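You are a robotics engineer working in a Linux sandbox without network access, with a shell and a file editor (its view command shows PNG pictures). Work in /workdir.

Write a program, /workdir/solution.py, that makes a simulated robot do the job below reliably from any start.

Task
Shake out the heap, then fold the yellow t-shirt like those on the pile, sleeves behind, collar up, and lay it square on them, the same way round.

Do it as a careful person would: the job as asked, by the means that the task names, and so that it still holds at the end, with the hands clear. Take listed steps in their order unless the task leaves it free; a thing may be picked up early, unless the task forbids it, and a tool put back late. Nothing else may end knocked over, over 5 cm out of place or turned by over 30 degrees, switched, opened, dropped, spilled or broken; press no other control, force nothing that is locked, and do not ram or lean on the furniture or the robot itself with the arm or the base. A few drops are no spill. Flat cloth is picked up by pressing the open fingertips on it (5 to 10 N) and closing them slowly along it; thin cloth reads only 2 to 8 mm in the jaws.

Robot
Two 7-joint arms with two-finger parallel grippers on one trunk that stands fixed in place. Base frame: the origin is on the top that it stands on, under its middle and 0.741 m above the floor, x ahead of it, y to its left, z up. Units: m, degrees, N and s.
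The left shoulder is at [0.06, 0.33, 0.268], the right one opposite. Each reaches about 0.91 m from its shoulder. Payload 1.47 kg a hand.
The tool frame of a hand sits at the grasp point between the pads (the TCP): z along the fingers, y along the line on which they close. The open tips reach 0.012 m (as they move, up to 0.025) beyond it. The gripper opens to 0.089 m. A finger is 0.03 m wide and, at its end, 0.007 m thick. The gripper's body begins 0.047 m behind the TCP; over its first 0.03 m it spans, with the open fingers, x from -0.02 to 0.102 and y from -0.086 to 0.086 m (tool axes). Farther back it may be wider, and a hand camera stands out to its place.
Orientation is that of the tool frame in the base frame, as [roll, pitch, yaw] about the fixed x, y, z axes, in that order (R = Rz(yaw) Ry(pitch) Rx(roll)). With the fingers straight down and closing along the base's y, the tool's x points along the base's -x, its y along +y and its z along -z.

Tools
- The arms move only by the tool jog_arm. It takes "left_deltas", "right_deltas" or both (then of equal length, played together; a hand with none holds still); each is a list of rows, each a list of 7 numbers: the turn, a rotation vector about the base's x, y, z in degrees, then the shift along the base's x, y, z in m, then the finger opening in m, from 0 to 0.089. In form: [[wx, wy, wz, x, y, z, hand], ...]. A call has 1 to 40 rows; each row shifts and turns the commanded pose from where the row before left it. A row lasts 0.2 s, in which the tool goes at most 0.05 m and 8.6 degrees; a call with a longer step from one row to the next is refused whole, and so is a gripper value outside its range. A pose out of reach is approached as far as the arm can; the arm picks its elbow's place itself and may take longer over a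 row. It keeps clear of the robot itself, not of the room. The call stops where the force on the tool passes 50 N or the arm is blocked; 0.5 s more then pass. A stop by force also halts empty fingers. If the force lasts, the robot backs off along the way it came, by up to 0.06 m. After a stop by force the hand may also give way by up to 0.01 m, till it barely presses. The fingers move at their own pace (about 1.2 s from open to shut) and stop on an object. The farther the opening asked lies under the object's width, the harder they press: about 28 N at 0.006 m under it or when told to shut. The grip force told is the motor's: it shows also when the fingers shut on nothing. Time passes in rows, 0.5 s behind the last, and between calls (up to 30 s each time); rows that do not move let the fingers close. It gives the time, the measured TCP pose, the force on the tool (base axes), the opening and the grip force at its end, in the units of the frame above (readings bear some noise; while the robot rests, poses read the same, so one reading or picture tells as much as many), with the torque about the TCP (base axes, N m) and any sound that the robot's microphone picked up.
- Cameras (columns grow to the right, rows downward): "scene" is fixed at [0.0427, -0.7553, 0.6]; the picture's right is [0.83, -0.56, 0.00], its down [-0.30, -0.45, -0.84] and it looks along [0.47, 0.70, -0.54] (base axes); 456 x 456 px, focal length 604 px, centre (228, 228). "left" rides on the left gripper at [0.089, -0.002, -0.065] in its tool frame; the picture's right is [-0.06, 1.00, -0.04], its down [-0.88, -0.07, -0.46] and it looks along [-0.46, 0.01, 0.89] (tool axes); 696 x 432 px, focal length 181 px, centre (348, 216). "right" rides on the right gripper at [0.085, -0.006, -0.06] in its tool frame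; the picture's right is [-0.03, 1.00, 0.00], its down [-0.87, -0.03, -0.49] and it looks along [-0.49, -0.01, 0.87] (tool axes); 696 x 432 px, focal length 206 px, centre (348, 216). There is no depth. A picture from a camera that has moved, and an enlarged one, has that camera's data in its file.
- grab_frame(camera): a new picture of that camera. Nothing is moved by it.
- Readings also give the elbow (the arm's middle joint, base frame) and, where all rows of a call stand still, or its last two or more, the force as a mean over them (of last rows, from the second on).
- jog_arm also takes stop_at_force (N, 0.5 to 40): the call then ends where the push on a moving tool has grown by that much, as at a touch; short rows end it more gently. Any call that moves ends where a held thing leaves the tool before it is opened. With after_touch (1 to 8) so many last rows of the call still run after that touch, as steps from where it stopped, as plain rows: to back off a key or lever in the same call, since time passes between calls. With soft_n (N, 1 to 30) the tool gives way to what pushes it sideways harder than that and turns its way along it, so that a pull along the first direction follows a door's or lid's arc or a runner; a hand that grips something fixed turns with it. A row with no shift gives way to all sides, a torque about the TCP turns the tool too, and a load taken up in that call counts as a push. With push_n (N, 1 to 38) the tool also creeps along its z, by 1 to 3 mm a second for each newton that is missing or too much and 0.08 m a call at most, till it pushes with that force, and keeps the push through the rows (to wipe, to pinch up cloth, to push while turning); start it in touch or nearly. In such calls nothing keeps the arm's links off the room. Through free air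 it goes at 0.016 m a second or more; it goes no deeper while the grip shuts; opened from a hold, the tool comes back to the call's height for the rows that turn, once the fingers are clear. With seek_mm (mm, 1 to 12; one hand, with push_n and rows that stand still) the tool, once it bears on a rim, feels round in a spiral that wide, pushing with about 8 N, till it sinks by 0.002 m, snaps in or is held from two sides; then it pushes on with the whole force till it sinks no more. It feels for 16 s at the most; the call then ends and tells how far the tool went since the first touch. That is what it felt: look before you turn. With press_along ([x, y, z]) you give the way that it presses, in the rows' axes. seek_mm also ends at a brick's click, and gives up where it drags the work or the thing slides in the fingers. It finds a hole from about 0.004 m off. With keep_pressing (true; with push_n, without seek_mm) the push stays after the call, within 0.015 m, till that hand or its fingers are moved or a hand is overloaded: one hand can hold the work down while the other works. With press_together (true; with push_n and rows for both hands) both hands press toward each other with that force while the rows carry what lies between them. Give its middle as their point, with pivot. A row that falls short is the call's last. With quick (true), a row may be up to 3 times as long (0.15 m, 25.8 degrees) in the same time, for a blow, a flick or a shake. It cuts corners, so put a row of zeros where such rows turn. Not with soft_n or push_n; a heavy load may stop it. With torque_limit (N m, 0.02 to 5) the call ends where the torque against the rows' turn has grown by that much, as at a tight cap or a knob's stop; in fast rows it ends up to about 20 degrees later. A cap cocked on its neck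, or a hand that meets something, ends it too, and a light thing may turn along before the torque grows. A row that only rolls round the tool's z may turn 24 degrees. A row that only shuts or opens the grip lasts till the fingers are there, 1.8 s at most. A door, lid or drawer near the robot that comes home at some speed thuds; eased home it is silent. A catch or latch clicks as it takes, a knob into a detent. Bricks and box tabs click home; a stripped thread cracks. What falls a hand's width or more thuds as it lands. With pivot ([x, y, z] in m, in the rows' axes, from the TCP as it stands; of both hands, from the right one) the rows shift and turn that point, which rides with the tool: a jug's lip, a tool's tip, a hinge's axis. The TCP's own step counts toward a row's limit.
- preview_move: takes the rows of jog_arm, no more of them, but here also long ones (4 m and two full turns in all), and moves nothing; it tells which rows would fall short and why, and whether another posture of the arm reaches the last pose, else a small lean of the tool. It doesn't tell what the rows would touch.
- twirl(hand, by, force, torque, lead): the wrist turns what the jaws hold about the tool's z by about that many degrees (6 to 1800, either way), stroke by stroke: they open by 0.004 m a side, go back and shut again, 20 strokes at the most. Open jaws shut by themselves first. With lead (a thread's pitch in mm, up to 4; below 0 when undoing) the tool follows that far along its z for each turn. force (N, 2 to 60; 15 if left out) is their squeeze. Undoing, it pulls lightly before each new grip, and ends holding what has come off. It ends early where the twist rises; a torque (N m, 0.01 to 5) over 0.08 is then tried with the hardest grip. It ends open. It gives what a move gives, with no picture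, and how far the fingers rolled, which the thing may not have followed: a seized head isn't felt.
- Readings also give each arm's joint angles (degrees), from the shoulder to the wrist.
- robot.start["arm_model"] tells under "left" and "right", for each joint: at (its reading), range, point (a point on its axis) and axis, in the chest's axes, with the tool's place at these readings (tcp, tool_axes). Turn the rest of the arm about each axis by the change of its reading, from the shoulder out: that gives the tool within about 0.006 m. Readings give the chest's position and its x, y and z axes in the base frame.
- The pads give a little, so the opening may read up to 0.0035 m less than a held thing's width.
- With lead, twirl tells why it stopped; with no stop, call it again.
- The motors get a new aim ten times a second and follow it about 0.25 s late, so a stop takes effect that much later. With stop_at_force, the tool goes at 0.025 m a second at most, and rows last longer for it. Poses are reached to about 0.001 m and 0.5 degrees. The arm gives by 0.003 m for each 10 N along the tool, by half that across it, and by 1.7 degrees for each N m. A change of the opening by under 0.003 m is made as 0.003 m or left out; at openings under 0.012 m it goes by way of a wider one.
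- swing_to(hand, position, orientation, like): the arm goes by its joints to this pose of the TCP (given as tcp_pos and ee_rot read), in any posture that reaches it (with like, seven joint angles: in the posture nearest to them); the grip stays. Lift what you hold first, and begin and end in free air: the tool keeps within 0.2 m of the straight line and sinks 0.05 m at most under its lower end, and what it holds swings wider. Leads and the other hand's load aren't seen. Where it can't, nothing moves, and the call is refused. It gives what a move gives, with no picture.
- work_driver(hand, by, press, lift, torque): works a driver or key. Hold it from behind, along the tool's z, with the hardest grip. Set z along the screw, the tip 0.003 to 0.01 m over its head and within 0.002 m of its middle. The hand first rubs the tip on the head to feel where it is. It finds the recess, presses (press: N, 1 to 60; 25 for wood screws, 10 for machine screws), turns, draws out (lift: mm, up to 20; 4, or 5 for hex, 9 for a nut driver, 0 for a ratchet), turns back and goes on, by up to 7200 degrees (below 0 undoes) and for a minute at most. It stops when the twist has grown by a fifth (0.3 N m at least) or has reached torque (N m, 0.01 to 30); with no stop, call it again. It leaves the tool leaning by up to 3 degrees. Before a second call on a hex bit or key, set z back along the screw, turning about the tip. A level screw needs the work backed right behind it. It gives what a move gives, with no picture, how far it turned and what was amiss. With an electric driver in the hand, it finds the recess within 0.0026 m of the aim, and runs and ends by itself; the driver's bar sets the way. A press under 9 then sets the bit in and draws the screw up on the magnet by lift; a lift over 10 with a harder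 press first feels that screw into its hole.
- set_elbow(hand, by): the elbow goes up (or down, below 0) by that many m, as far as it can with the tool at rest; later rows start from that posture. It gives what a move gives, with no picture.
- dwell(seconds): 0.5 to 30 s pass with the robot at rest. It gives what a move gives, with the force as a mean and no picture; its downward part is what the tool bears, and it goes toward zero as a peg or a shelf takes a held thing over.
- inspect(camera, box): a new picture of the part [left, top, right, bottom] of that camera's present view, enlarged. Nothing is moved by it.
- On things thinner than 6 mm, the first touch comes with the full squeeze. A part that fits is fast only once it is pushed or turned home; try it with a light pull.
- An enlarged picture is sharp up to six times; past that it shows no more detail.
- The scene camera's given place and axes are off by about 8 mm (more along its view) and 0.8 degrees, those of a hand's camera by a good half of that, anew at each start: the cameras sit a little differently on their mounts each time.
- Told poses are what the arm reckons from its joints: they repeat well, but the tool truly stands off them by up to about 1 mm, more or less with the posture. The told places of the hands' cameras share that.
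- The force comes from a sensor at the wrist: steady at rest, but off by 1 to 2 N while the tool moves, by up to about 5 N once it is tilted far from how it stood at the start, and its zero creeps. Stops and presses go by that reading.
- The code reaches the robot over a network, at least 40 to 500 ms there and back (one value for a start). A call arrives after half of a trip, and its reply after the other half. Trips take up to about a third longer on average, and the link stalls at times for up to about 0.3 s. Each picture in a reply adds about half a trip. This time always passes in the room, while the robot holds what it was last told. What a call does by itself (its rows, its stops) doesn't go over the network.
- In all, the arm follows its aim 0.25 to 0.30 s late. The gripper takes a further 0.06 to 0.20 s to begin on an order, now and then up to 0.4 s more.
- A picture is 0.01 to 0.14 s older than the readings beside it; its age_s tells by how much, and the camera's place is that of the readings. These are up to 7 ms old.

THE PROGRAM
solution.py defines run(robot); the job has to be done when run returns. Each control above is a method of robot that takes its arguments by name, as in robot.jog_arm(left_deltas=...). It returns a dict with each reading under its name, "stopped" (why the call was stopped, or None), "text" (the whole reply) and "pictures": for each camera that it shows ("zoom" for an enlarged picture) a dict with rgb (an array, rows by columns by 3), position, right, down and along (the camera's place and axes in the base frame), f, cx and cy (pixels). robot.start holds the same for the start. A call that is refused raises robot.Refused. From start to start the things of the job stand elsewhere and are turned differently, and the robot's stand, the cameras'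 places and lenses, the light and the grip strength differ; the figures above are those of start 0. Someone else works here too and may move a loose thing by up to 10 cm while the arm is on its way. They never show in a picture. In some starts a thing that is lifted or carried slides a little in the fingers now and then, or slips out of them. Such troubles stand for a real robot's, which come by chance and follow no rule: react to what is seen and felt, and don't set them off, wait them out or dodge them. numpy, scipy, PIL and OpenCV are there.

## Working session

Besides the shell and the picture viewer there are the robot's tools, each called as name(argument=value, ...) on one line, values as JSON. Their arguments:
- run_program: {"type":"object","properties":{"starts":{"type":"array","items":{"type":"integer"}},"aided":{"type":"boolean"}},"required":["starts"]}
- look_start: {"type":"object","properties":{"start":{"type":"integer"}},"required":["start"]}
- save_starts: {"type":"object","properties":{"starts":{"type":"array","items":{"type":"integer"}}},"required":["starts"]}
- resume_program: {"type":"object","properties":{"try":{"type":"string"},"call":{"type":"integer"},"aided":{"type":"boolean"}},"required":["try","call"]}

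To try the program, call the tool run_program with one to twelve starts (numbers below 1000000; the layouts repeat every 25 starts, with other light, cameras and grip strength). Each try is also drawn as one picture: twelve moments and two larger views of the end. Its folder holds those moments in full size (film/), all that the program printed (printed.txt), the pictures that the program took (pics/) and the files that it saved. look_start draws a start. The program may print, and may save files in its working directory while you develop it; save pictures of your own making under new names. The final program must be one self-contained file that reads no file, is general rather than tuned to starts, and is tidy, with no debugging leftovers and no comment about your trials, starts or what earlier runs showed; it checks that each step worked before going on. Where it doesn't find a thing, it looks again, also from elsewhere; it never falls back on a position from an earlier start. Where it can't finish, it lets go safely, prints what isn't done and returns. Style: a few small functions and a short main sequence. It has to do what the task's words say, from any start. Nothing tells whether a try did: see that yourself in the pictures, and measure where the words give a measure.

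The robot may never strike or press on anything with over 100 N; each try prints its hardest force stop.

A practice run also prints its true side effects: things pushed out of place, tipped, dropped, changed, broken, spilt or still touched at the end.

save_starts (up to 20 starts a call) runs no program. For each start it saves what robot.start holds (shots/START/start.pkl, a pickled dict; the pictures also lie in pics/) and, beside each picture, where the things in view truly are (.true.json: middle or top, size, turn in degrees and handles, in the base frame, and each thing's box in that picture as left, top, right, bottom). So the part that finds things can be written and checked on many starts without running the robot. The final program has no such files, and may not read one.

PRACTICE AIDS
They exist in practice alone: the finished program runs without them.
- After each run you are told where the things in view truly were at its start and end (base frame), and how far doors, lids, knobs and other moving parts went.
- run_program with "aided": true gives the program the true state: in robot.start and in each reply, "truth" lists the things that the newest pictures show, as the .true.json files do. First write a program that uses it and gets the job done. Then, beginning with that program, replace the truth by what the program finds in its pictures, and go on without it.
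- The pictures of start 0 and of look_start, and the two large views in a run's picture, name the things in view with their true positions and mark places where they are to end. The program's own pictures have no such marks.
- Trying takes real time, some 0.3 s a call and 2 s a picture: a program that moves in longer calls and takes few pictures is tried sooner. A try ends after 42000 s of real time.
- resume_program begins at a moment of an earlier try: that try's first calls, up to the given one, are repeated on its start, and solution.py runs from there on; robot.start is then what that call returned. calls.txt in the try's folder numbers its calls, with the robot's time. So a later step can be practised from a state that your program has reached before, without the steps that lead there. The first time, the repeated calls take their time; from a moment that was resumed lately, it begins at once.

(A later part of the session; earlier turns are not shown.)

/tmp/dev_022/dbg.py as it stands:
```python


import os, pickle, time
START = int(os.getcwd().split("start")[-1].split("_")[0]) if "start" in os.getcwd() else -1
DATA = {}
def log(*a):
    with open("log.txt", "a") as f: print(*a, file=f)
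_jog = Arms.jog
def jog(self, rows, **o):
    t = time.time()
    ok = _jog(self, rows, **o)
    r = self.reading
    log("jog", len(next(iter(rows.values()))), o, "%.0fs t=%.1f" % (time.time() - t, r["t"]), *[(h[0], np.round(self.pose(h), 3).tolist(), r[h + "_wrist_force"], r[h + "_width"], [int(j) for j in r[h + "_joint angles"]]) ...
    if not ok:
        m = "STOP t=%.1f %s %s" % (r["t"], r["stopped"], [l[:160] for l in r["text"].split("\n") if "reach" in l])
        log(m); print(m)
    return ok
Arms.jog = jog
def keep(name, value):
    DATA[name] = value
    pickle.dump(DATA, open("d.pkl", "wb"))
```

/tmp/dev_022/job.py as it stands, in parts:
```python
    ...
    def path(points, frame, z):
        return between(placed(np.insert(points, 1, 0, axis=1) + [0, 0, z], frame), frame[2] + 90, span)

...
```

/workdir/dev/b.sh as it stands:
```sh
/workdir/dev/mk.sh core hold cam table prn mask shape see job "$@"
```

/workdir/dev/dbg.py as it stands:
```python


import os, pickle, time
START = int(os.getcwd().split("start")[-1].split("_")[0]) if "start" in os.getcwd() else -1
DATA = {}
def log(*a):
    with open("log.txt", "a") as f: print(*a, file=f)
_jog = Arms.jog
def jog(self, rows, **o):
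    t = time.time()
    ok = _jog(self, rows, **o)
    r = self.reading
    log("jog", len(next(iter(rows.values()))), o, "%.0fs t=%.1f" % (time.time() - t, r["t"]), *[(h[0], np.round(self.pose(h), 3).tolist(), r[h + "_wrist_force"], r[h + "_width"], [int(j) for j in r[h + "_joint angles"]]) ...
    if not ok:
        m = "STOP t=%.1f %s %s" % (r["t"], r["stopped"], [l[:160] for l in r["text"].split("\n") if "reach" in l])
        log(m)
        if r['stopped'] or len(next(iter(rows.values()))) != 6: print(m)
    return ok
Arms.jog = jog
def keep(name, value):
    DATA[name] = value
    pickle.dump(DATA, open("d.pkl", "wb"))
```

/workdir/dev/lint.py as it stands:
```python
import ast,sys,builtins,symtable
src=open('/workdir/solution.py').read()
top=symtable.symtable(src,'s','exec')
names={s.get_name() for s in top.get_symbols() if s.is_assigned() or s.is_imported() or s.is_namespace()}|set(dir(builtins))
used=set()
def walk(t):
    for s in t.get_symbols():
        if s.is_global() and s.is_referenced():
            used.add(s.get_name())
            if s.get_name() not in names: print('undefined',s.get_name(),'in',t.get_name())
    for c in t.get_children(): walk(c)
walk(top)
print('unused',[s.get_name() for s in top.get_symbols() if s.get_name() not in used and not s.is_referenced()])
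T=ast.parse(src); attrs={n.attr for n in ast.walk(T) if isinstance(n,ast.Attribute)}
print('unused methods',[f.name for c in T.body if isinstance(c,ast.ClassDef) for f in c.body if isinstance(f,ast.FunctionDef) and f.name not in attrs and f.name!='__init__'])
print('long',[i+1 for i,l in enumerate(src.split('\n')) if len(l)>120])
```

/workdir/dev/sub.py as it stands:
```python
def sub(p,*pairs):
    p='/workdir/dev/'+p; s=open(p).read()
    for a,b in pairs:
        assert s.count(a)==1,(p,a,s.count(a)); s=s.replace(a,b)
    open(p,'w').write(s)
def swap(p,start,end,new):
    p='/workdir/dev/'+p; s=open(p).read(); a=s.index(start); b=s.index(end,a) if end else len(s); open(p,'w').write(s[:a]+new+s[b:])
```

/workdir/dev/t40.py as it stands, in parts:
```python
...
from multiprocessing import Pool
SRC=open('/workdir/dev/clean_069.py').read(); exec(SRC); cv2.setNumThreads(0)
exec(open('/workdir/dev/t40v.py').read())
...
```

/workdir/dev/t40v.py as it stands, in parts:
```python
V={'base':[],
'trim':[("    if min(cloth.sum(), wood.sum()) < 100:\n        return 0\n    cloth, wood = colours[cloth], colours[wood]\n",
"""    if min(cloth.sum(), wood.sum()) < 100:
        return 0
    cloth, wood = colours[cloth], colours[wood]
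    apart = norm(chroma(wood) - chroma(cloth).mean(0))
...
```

View /tmp/a.png

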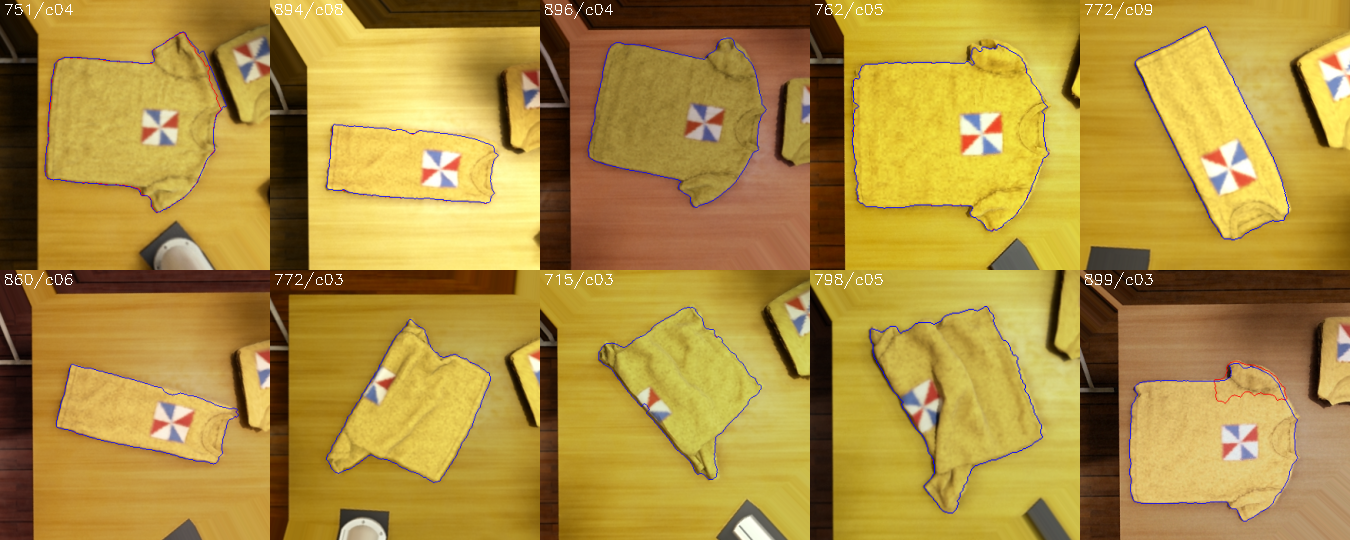

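```bash
cd /workdir && cat >> dev/t40v.py <<'E'
V['two']=[("((0.25, 500, 4), (0.5, 500), (0.9, 30))","((0.25, 500, 3), (0.5, 500, 3), (0.9, 30))")]
V['three']=[("((0.25, 500, 4), (0.5, 500), (0.9, 30))","((0.25, 500, 3), (0.5, 500, 3), (0.9, 30, 3))")]
V['s']=[("if not seed.any():","if not seed.any():")]
E
S=2 python3 dev/t40.py 0 now+two now+three
```

```text
now+two 187 [0. 0. 0. 2.] >2cm 0 >5cm 0 [0.135, 0.134, 0.134, 0.135, 0.134, 0.134, 0.135] ['762/c03', '896/c04', '772/c09', '876/c03', '772/c03']
now+three 187 [0. 0. 2. 2.] >2cm 0 >5cm 0 [0.135, 0.134, 0.134, 0.135, 0.134, 0.134, 0.135] ['762/c03', '860/c04', '860/c02', '894/c01', '800/c03']
```

```bash
cd /workdir && python3 - <<'E'
import sys; sys.path.insert(0,'/workdir/dev')
from sub import *
sub('mask.py',("((0.25, 500, 4), (0.5, 500), (0.9, 30))","((0.25, 500, 3), (0.5, 500, 3), (0.9, 30))"))
E
dev/b.sh; python3 dev/lint.py; python3 dev/smoke.py 058_start775 | tail -1; S=40 python3 dev/t40.py 0 now; cp solution.py dev/clean_070.py
```

```text
unused ['run']
unused methods []
long []
smoke done [5]
now 10 [0. 0. 0. 0.] >2cm 0 >5cm 0 [0.135, 0.134, 0.134, 0.135, 0.134, 0.134, 0.135] ['910/c01', '858/c04', '821/c02', '754/c03', '795/c03']
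```

run_program(starts=[899,911,912,913,914,915,916,917,918,919,920,921])

```text
start 899: the program ran to its end; ended at 226 s after 155 calls; force stops 0; side effects: none; picture: runs/070_start899/film.png
truly, at the start (base frame, m): yellow t-shirt middle [0.521, -0.175, 0.028], its own corners (two of the hem, then the upper outer ends) [[0.447, -0.148, -0.002], [0.517, -0.169, -0.002], [0.528, -0.285, -0.003], [0.502, -0.082, -0.003]], the middle of its top edge [0.589, -0.229, 0.001], 20% lying open; folded t-shirt middle [0.263, 0.234, 0.027], turned 142.0 degrees; folded t-shirt middle [0.257, 0.239, 0.006], turned 140.0 degrees
truly, at the end (base frame, m): yellow t-shirt middle [0.272, 0.242, 0.055], its own corners (two of the hem, then the upper outer ends) [[0.269, 0.179, 0.054], [0.191, 0.194, 0.046], [0.289, 0.205, 0.072], [0.229, 0.21, 0.071]], the middle of its top edge [0.2, 0.157, 0.039], 27% lying open

start 911: the program ran to its end; ended at 223 s after 153 calls; force stops 0; side effects: none; picture: runs/070_start911/film.png
truly, at the start (base frame, m): yellow t-shirt middle [0.522, -0.235, 0.023], its own corners (two of the hem, then the upper outer ends) [[0.468, -0.176, -0.007], [0.52, -0.227, -0.007], [0.477, -0.336, -0.008], [0.546, -0.144, -0.008]], the middle of its top edge [0.557, -0.314, -0.004], 21% lying open; folded t-shirt middle [0.224, 0.203, 0.022], turned 138.0 degrees; folded t-shirt middle [0.218, 0.21, 0.001], turned 135.0 degrees
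truly, at the end (base frame, m): yellow t-shirt middle [0.231, 0.213, 0.051], its own corners (two of the hem, then the upper outer ends) [[0.214, 0.155, 0.043], [0.144, 0.176, 0.051], [0.228, 0.193, 0.061], [0.181, 0.198, 0.063]], the middle of its top edge [0.153, 0.136, 0.034], 26% lying open

start 912: the program ran to its end; ended at 281 s after 161 calls; force stops 0; side effects: none; picture: runs/070_start912/film.png
truly, at the start (base frame, m): yellow t-shirt middle [0.508, -0.228, 0.025], its own corners (two of the hem, then the upper outer ends) [[0.436, -0.196, -0.005], [0.504, -0.222, -0.005], [0.507, -0.338, -0.006], [0.495, -0.134, -0.006]], the middle of its top edge [0.572, -0.286, -0.001], 21% lying open; folded t-shirt middle [0.258, 0.159, 0.025], turned 150.0 degrees; folded t-shirt middle [0.255, 0.159, 0.003], turned 147.0 degrees
truly, at the end (base frame, m): yellow t-shirt middle [0.259, 0.167, 0.051], its own corners (two of the hem, then the upper outer ends) [[0.244, 0.072, 0.04], [0.184, 0.111, 0.04], [0.222, 0.138, 0.067], [0.196, 0.142, 0.06]], the middle of its top edge [0.202, 0.069, 0.037], 26% lying open

start 913: the program ran to its end; ended at 229 s after 152 calls; force stops 0; side effects: none; picture: runs/070_start913/film.png
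truly, at the start (base frame, m): yellow t-shirt middle [0.421, -0.149, 0.027], its own corners (two of the hem, then the upper outer ends) [[0.354, -0.107, -0.003], [0.418, -0.142, -0.003], [0.404, -0.258, -0.004], [0.421, -0.055, -0.004]], the middle of its top edge [0.476, -0.216, 0.0], 21% lying open; folded t-shirt middle [0.256, 0.253, 0.026], turned 136.0 degrees
truly, at the end (base frame, m): yellow t-shirt middle [0.268, 0.261, 0.054], its own corners (two of the hem, then the upper outer ends) [[0.253, 0.193, 0.048], [0.204, 0.222, 0.043], [0.268, 0.207, 0.064], [0.198, 0.261, 0.062]], the middle of its top edge [0.198, 0.175, 0.038], 26% lying open

start 914: the program ran to its end; ended at 66 s after 92 calls; force stops 0; side effects: none; picture: runs/070_start914/film.png
truly, at the start (base frame, m): yellow t-shirt middle [0.281, 0.401, 0.024], its own corners (two of the hem, then the upper outer ends) [[0.221, 0.348, -0.006], [0.273, 0.4, -0.006], [0.381, 0.354, -0.007], [0.19, 0.427, -0.007]], the middle of its top edge [0.361, 0.435, -0.002], 21% lying open
truly, at the end (base frame, m): yellow t-shirt middle [0.281, 0.401, 0.024], its own corners (two of the hem, then the upper outer ends) [[0.221, 0.348, -0.006], [0.273, 0.4, -0.006], [0.381, 0.354, -0.007], [0.19, 0.427, -0.007]], the middle of its top edge [0.361, 0.435, -0.002], 21% lying open
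The shirt is not folded and on the pile: the pile stands behind the trunk, where the hands cannot carry the shirt together

start 915: the program ran to its end; ended at 218 s after 153 calls; force stops 0; side effects: none; picture: runs/070_start915/film.png
truly, at the start (base frame, m): yellow t-shirt middle [0.613, -0.244, 0.029], its own corners (two of the hem, then the upper outer ends) [[0.572, -0.177, -0.001], [0.613, -0.237, -0.001], [0.548, -0.334, -0.002], [0.655, -0.16, -0.002]], the middle of its top edge [0.632, -0.329, 0.002], 21% lying open; folded t-shirt middle [0.288, 0.174, 0.028], turned 113.0 degrees; folded t-shirt middle [0.291, 0.181, 0.007], turned 111.0 degrees
truly, at the end (base frame, m): yellow t-shirt middle [0.298, 0.175, 0.053], its own corners (two of the hem, then the upper outer ends) [[0.238, 0.078, 0.046], [0.196, 0.173, 0.043], [0.265, 0.141, 0.057], [0.238, 0.186, 0.065]], the middle of its top edge [0.207, 0.124, 0.04], 27% lying open

start 916: the program ran to its end; ended at 228 s after 159 calls; force stops 0; side effects: none; picture: runs/070_start916/film.png
truly, at the start (base frame, m): yellow t-shirt middle [0.344, -0.306, 0.03], its own corners (two of the hem, then the upper outer ends) [[0.276, -0.265, 0.0], [0.341, -0.299, 0.0], [0.329, -0.415, -0.001], [0.342, -0.212, -0.001]], the middle of its top edge [0.401, -0.372, 0.004], 21% lying open; folded t-shirt middle [0.167, 0.18, 0.03], turned 142.0 degrees; folded t-shirt middle [0.162, 0.182, 0.008], turned 140.0 degrees
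truly, at the end (base frame, m): yellow t-shirt middle [0.173, 0.184, 0.055], its own corners (two of the hem, then the upper outer ends) [[0.153, 0.073, 0.049], [0.098, 0.14, 0.045], [0.159, 0.133, 0.053], [0.112, 0.149, 0.063]], the middle of its top edge [0.113, 0.092, 0.042], 26% lying open

start 917: the program ran to its end; ended at 235 s after 156 calls; force stops 0; side effects: none; picture: runs/070_start917/film.png
truly, at the start (base frame, m): yellow t-shirt middle [0.503, -0.272, 0.022], its own corners (two of the hem, then the upper outer ends) [[0.428, -0.247, -0.008], [0.498, -0.266, -0.008], [0.513, -0.382, -0.009], [0.481, -0.181, -0.009]], the middle of its top edge [0.573, -0.324, -0.005], 20% lying open; folded t-shirt middle [0.314, 0.13, 0.021], turned 130.0 degrees; folded t-shirt middle [0.306, 0.141, 0.0], turned 128.0 degrees
truly, at the end (base frame, m): yellow t-shirt middle [0.321, 0.142, 0.048], its own corners (two of the hem, then the upper outer ends) [[0.293, 0.032, 0.039], [0.245, 0.101, 0.044], [0.291, 0.106, 0.051], [0.269, 0.151, 0.063]], the middle of its top edge [0.234, 0.077, 0.034], 26% lying open

start 918: the program ran to its end; ended at 238 s after 151 calls; force stops 0; side effects: none; picture: runs/070_start918/film.png
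truly, at the start (base frame, m): yellow t-shirt middle [0.437, -0.33, 0.027], its own corners (two of the hem, then the upper outer ends) [[0.366, -0.296, -0.004], [0.433, -0.323, -0.004], [0.434, -0.44, -0.004], [0.426, -0.236, -0.004]], the middle of its top edge [0.5, -0.39, 0.0], 20% lying open; folded t-shirt middle [0.226, 0.092, 0.026], turned 133.0 degrees; folded t-shirt middle [0.221, 0.099, 0.005], turned 130.0 degrees
truly, at the end (base frame, m): yellow t-shirt middle [0.235, 0.097, 0.055], its own corners (two of the hem, then the upper outer ends) [[0.202, 0.031, 0.048], [0.158, 0.059, 0.043], [0.221, 0.064, 0.054], [0.172, 0.09, 0.067]], the middle of its top edge [0.154, 0.023, 0.038], 27% lying open

start 919: the program ran to its end; ended at 208 s after 152 calls; force stops 0; side effects: none; picture: runs/070_start919/film.png
truly, at the start (base frame, m): yellow t-shirt middle [0.529, -0.239, 0.028], its own corners (two of the hem, then the upper outer ends) [[0.495, -0.167, -0.003], [0.53, -0.231, -0.003], [0.455, -0.321, -0.003], [0.58, -0.16, -0.003]], the middle of its top edge [0.539, -0.325, 0.001], 21% lying open; folded t-shirt middle [0.305, 0.181, 0.027], turned 126.0 degrees; folded t-shirt middle [0.297, 0.194, 0.006], turned 123.0 degrees
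truly, at the end (base frame, m): yellow t-shirt middle [0.315, 0.188, 0.053], its own corners (two of the hem, then the upper outer ends) [[0.266, 0.095, 0.046], [0.222, 0.164, 0.054], [0.279, 0.138, 0.053], [0.266, 0.195, 0.07]], the middle of its top edge [0.234, 0.121, 0.039], 27% lying open

start 920: the program ran to its end; ended at 238 s after 154 calls; force stops 0; side effects: none; picture: runs/070_start920/film.png
truly, at the start (base frame, m): yellow t-shirt middle [0.368, -0.19, 0.027], its own corners (two of the hem, then the upper outer ends) [[0.379, -0.112, -0.004], [0.373, -0.184, -0.004], [0.262, -0.22, -0.004], [0.454, -0.151, -0.004]], the middle of its top edge [0.33, -0.268, 0.0], 20% lying open; folded t-shirt middle [0.483, 0.164, 0.026], turned 85.0 degrees
truly, at the end (base frame, m): yellow t-shirt middle [0.498, 0.162, 0.05], its own corners (two of the hem, then the upper outer ends) [[0.393, 0.131, 0.042], [0.403, 0.195, 0.049], [0.453, 0.145, 0.052], [0.452, 0.207, 0.06]], the middle of its top edge [0.391, 0.171, 0.043], 26% lying open

start 921: the program ran to its end; ended at 237 s after 153 calls; force stops 0; side effects: none; picture: runs/070_start921/film.png
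truly, at the start (base frame, m): yellow t-shirt middle [0.497, -0.346, 0.03], its own corners (two of the hem, then the upper outer ends) [[0.434, -0.298, -0.001], [0.495, -0.339, -0.001], [0.471, -0.453, -0.001], [0.506, -0.252, -0.001]], the middle of its top edge [0.546, -0.418, 0.003], 20% lying open; folded t-shirt middle [0.258, 0.081, 0.029], turned 140.0 degrees; folded t-shirt middle [0.253, 0.087, 0.008], turned 137.0 degrees
truly, at the end (base frame, m): yellow t-shirt middle [0.261, 0.09, 0.054], its own corners (two of the hem, then the upper outer ends) [[0.244, -0.017, 0.049], [0.186, 0.047, 0.053], [0.235, 0.023, 0.047], [0.211, 0.062, 0.063]], the middle of its top edge [0.195, 0.003, 0.041], 27% lying open
```

```bash
cd /workdir; cmp solution.py runs/070_start921/solution.py && echo "solution.py is the version just run"; for s in 899 911 912 913 $(seq 915 921); do echo 070_start$s; done | xargs -P2 -I{} sh -c 'python3 dev/rp.py {} 90 2>&1 | tail -2 | cut -c1-150 | sed "s/^/{} /"'; for d in runs/070_*; do [ -f $d/log.txt ] && echo ${d: -3} $(grep -E "^## (step|FAILED)" $d/log.txt | cut -d' ' -f3); done; python3 dev/e5.py 230 6 070_start899 070_start91[1235-9] 070_start92
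```

```text
solution.py is the version just run
070_start899 end t=0 ([0.009, -0.005], -2.3, 0.04) [-0.127 -0.094] [0.116 0.099]
070_start911 end t=0 ([0.011, -0.005], -3.1, 0.041) [-0.122 -0.094] [0.118 0.094]
070_start912 out of step pics/109_left.png
070_start912 OVER
070_start913 end t=0 ([0.008, 0.001], 0.4, 0.037) [-0.122 -0.108] [0.116 0.097]
070_start915 end t=0 ([0.003, 0.007], 2.0, 0.033) [-0.118 -0.092] [0.111 0.108]
070_start916 end t=0 ([0.008, 0.011], -0.4, 0.035) [-0.12  -0.103] [0.121 0.096]
070_start918 end t=0 ([0.009, 0.0], -1.2, 0.041) [-0.117 -0.096] [0.115 0.098]
070_start917 end t=0 ([-0.002, -0.002], -1.5, 0.036) [-0.116 -0.099] [0.107 0.094]
070_start919 end t=0 ([-0.001, 0.004], -0.1, 0.031) [-0.123 -0.101] [0.112 0.106]
070_start920 end t=0 ([-0.003, 0.0], -1.1, 0.029) [-0.119 -0.106] [0.105 0.094]
070_start921 end t=0 ([0.008, -0.004], -1.2, 0.035) [-0.122 -0.099] [0.12  0.098]
899 open_out lay_by_hem fold_side fold_side lay_on_pile
911 open_out lay_by_hem fold_side fold_side lay_on_pile
912 open_out
913 open_out lay_by_hem fold_side fold_side lay_on_pile
915 open_out lay_by_hem fold_side fold_side lay_on_pile
916 open_out lay_by_hem fold_side fold_side lay_on_pile
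917 open_out lay_by_hem fold_side fold_side lay_on_pile
918 open_out lay_by_hem fold_side fold_side lay_on_pile
919 open_out lay_by_hem fold_side fold_side lay_on_pile
920 open_out lay_by_hem fold_side fold_side lay_on_pile
921 open_out lay_by_hem fold_side fold_side lay_on_pile
```

View /tmp/a.png

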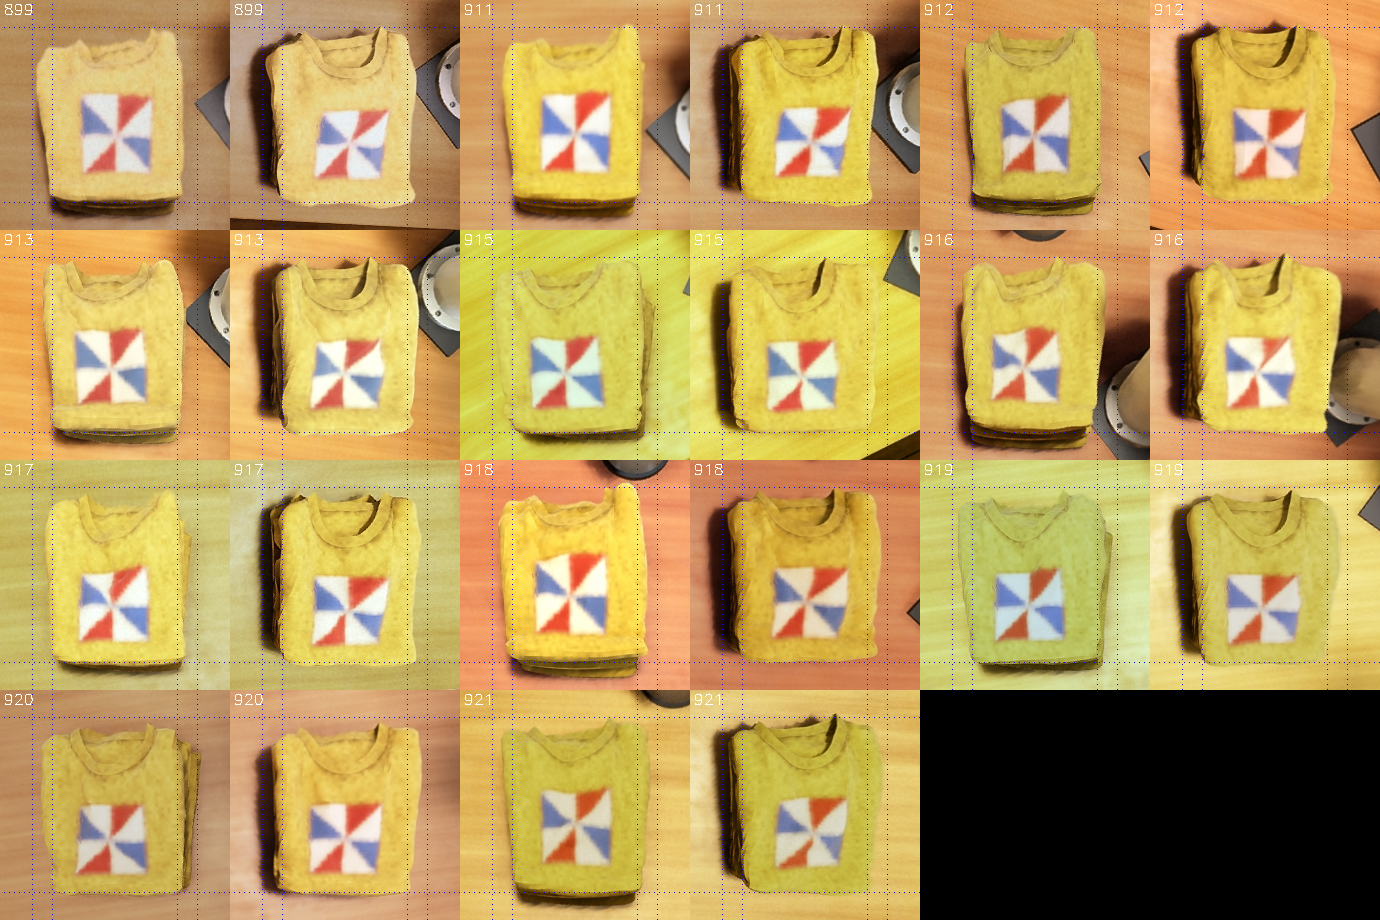

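```bash
cd /workdir && sed -n 34,100p runs/070_start912/calls.txt | awk '{printf "%s:%s:%s ",$1,$2,substr($4,1,4)}'; echo; grep -E "^## " runs/070_start912/log.txt | tail -14 | cut -c1-120; python3 dev/lint.py; grep -nE "#" solution.py | grep -v -- "-----" | cut -c1-150
```

```text
34:41.4:grab 35:42.0:grab 36:42.5:insp 37:43.1:insp 38:43.9:insp 39:44.4:insp 40:45.5:insp 41:46.0:insp 42:51.2:jog_ 43:53.5:swin 44:56.3:swin 45:58.2:jog_ 46:60.7:jog_ 47:62.2:jog_ 48:63.9:jog_ 49:66.7:jog_ 50:70.5:jog_ 51:71.9:jog_ 52:73.6:jog_ 53:75.4:jog_ 54:77.1:jog_ 55:78.8:jog_ 56:80.5:jog_ 57:82.2:jog_ 58:83.9:jog_ 59:86.5:jog_ 60:90.8:jog_ 61:92.4:jog_ 62:98.2:jog_ 63:100.4:jog_ 64:103.7:jog_ 65:106.9:swin 66:107.2:grab 67:107.7:grab 68:108.3:insp 69:108.8:insp 70:109.6:insp 71:110.1:insp 72:115.6:jog_ 73:119.0:swin 74:120.9:jog_ 75:123.4:jog_ 76:124.8:jog_ 77:126.6:jog_ 78:128.4:jog_ 79:133.6:jog_ 80:136.3:jog_ 81:140.0:jog_ 82:141.5:jog_ 83:146.6:jog_ 84:148.9:jog_ 85:152.3:jog_ 86:155.1:swin 87:155.4:grab 88:155.9:grab 89:156.5:insp 90:157.0:insp 91:157.8:insp 92:158.3:insp 93:159.3:insp 94:159.9:insp 95:160.9:insp 96:161.4:insp 97:164.7:jog_ 98:166.3:swin 99:168.3:jog_ 100:171.5:jog_ 
## step open_out {}
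## best_place <lambda> [0.439, -0.285, 105.0] -1 room [0.047, 0.095, 0.078, 0.081]
## pinch 0.04 [0.004, 0.004] [0.005, 0.005]
## stretch 0.43
## file pics/082_left.png
## file pics/083_right.png
## file pics/084_zoom.png
## file pics/085_zoom.png
## find_print [0.281, 0.192, 60.138] 0.916
## find_print [0.284, 0.194, 60.053] 0.914
## print_near [0.283, 0.193, 240.095, 0.031] 0.028
## file pics/086_zoom.png
## file pics/088_zoom.png
## c02 0.087 0.48
unused ['run']
unused methods []
long []
12:TOOL, WRIST_OFFSET, TIP = 0.271, 0.076, 0.024   # wrist to fingertips, wrist to tool axis, TCP to fingertips
17:# The shirts. Their points are given along them from the hem, across them from the middle, and upward.
19:BODY = [0.05, 0.12, 0.2]   # where the width is measured
748:CREASE = np.array([[0.022, 0.084, 0.155], [0.403, 0.076, 0.185]])   # its ends, and how high they are raised
1063:        way[-4:-1, 4:] -= 14 * unit(pile[2] + 90 * side)   # keeps the hanging sides from flaring
1064:        way[-2:, 4:] -= 25 * unit(pile[2])   # lays the fold flat
1100:    if sticks_out(bench, 25) and sticks_out(bench, 140):   # from one place, sheen can pass for cloth
```

View /workdir/runs/070_start912/film.png

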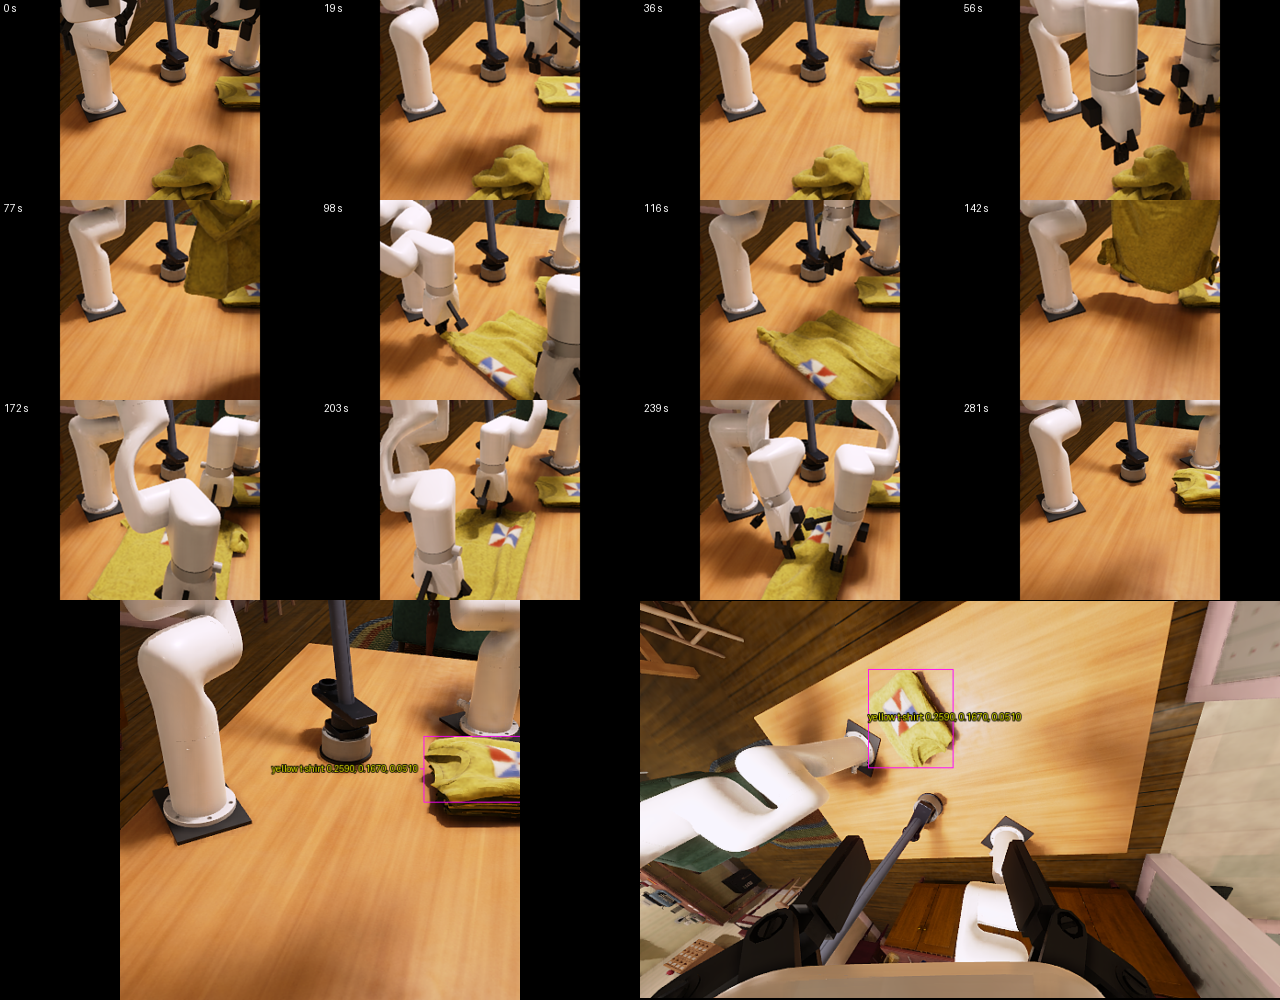

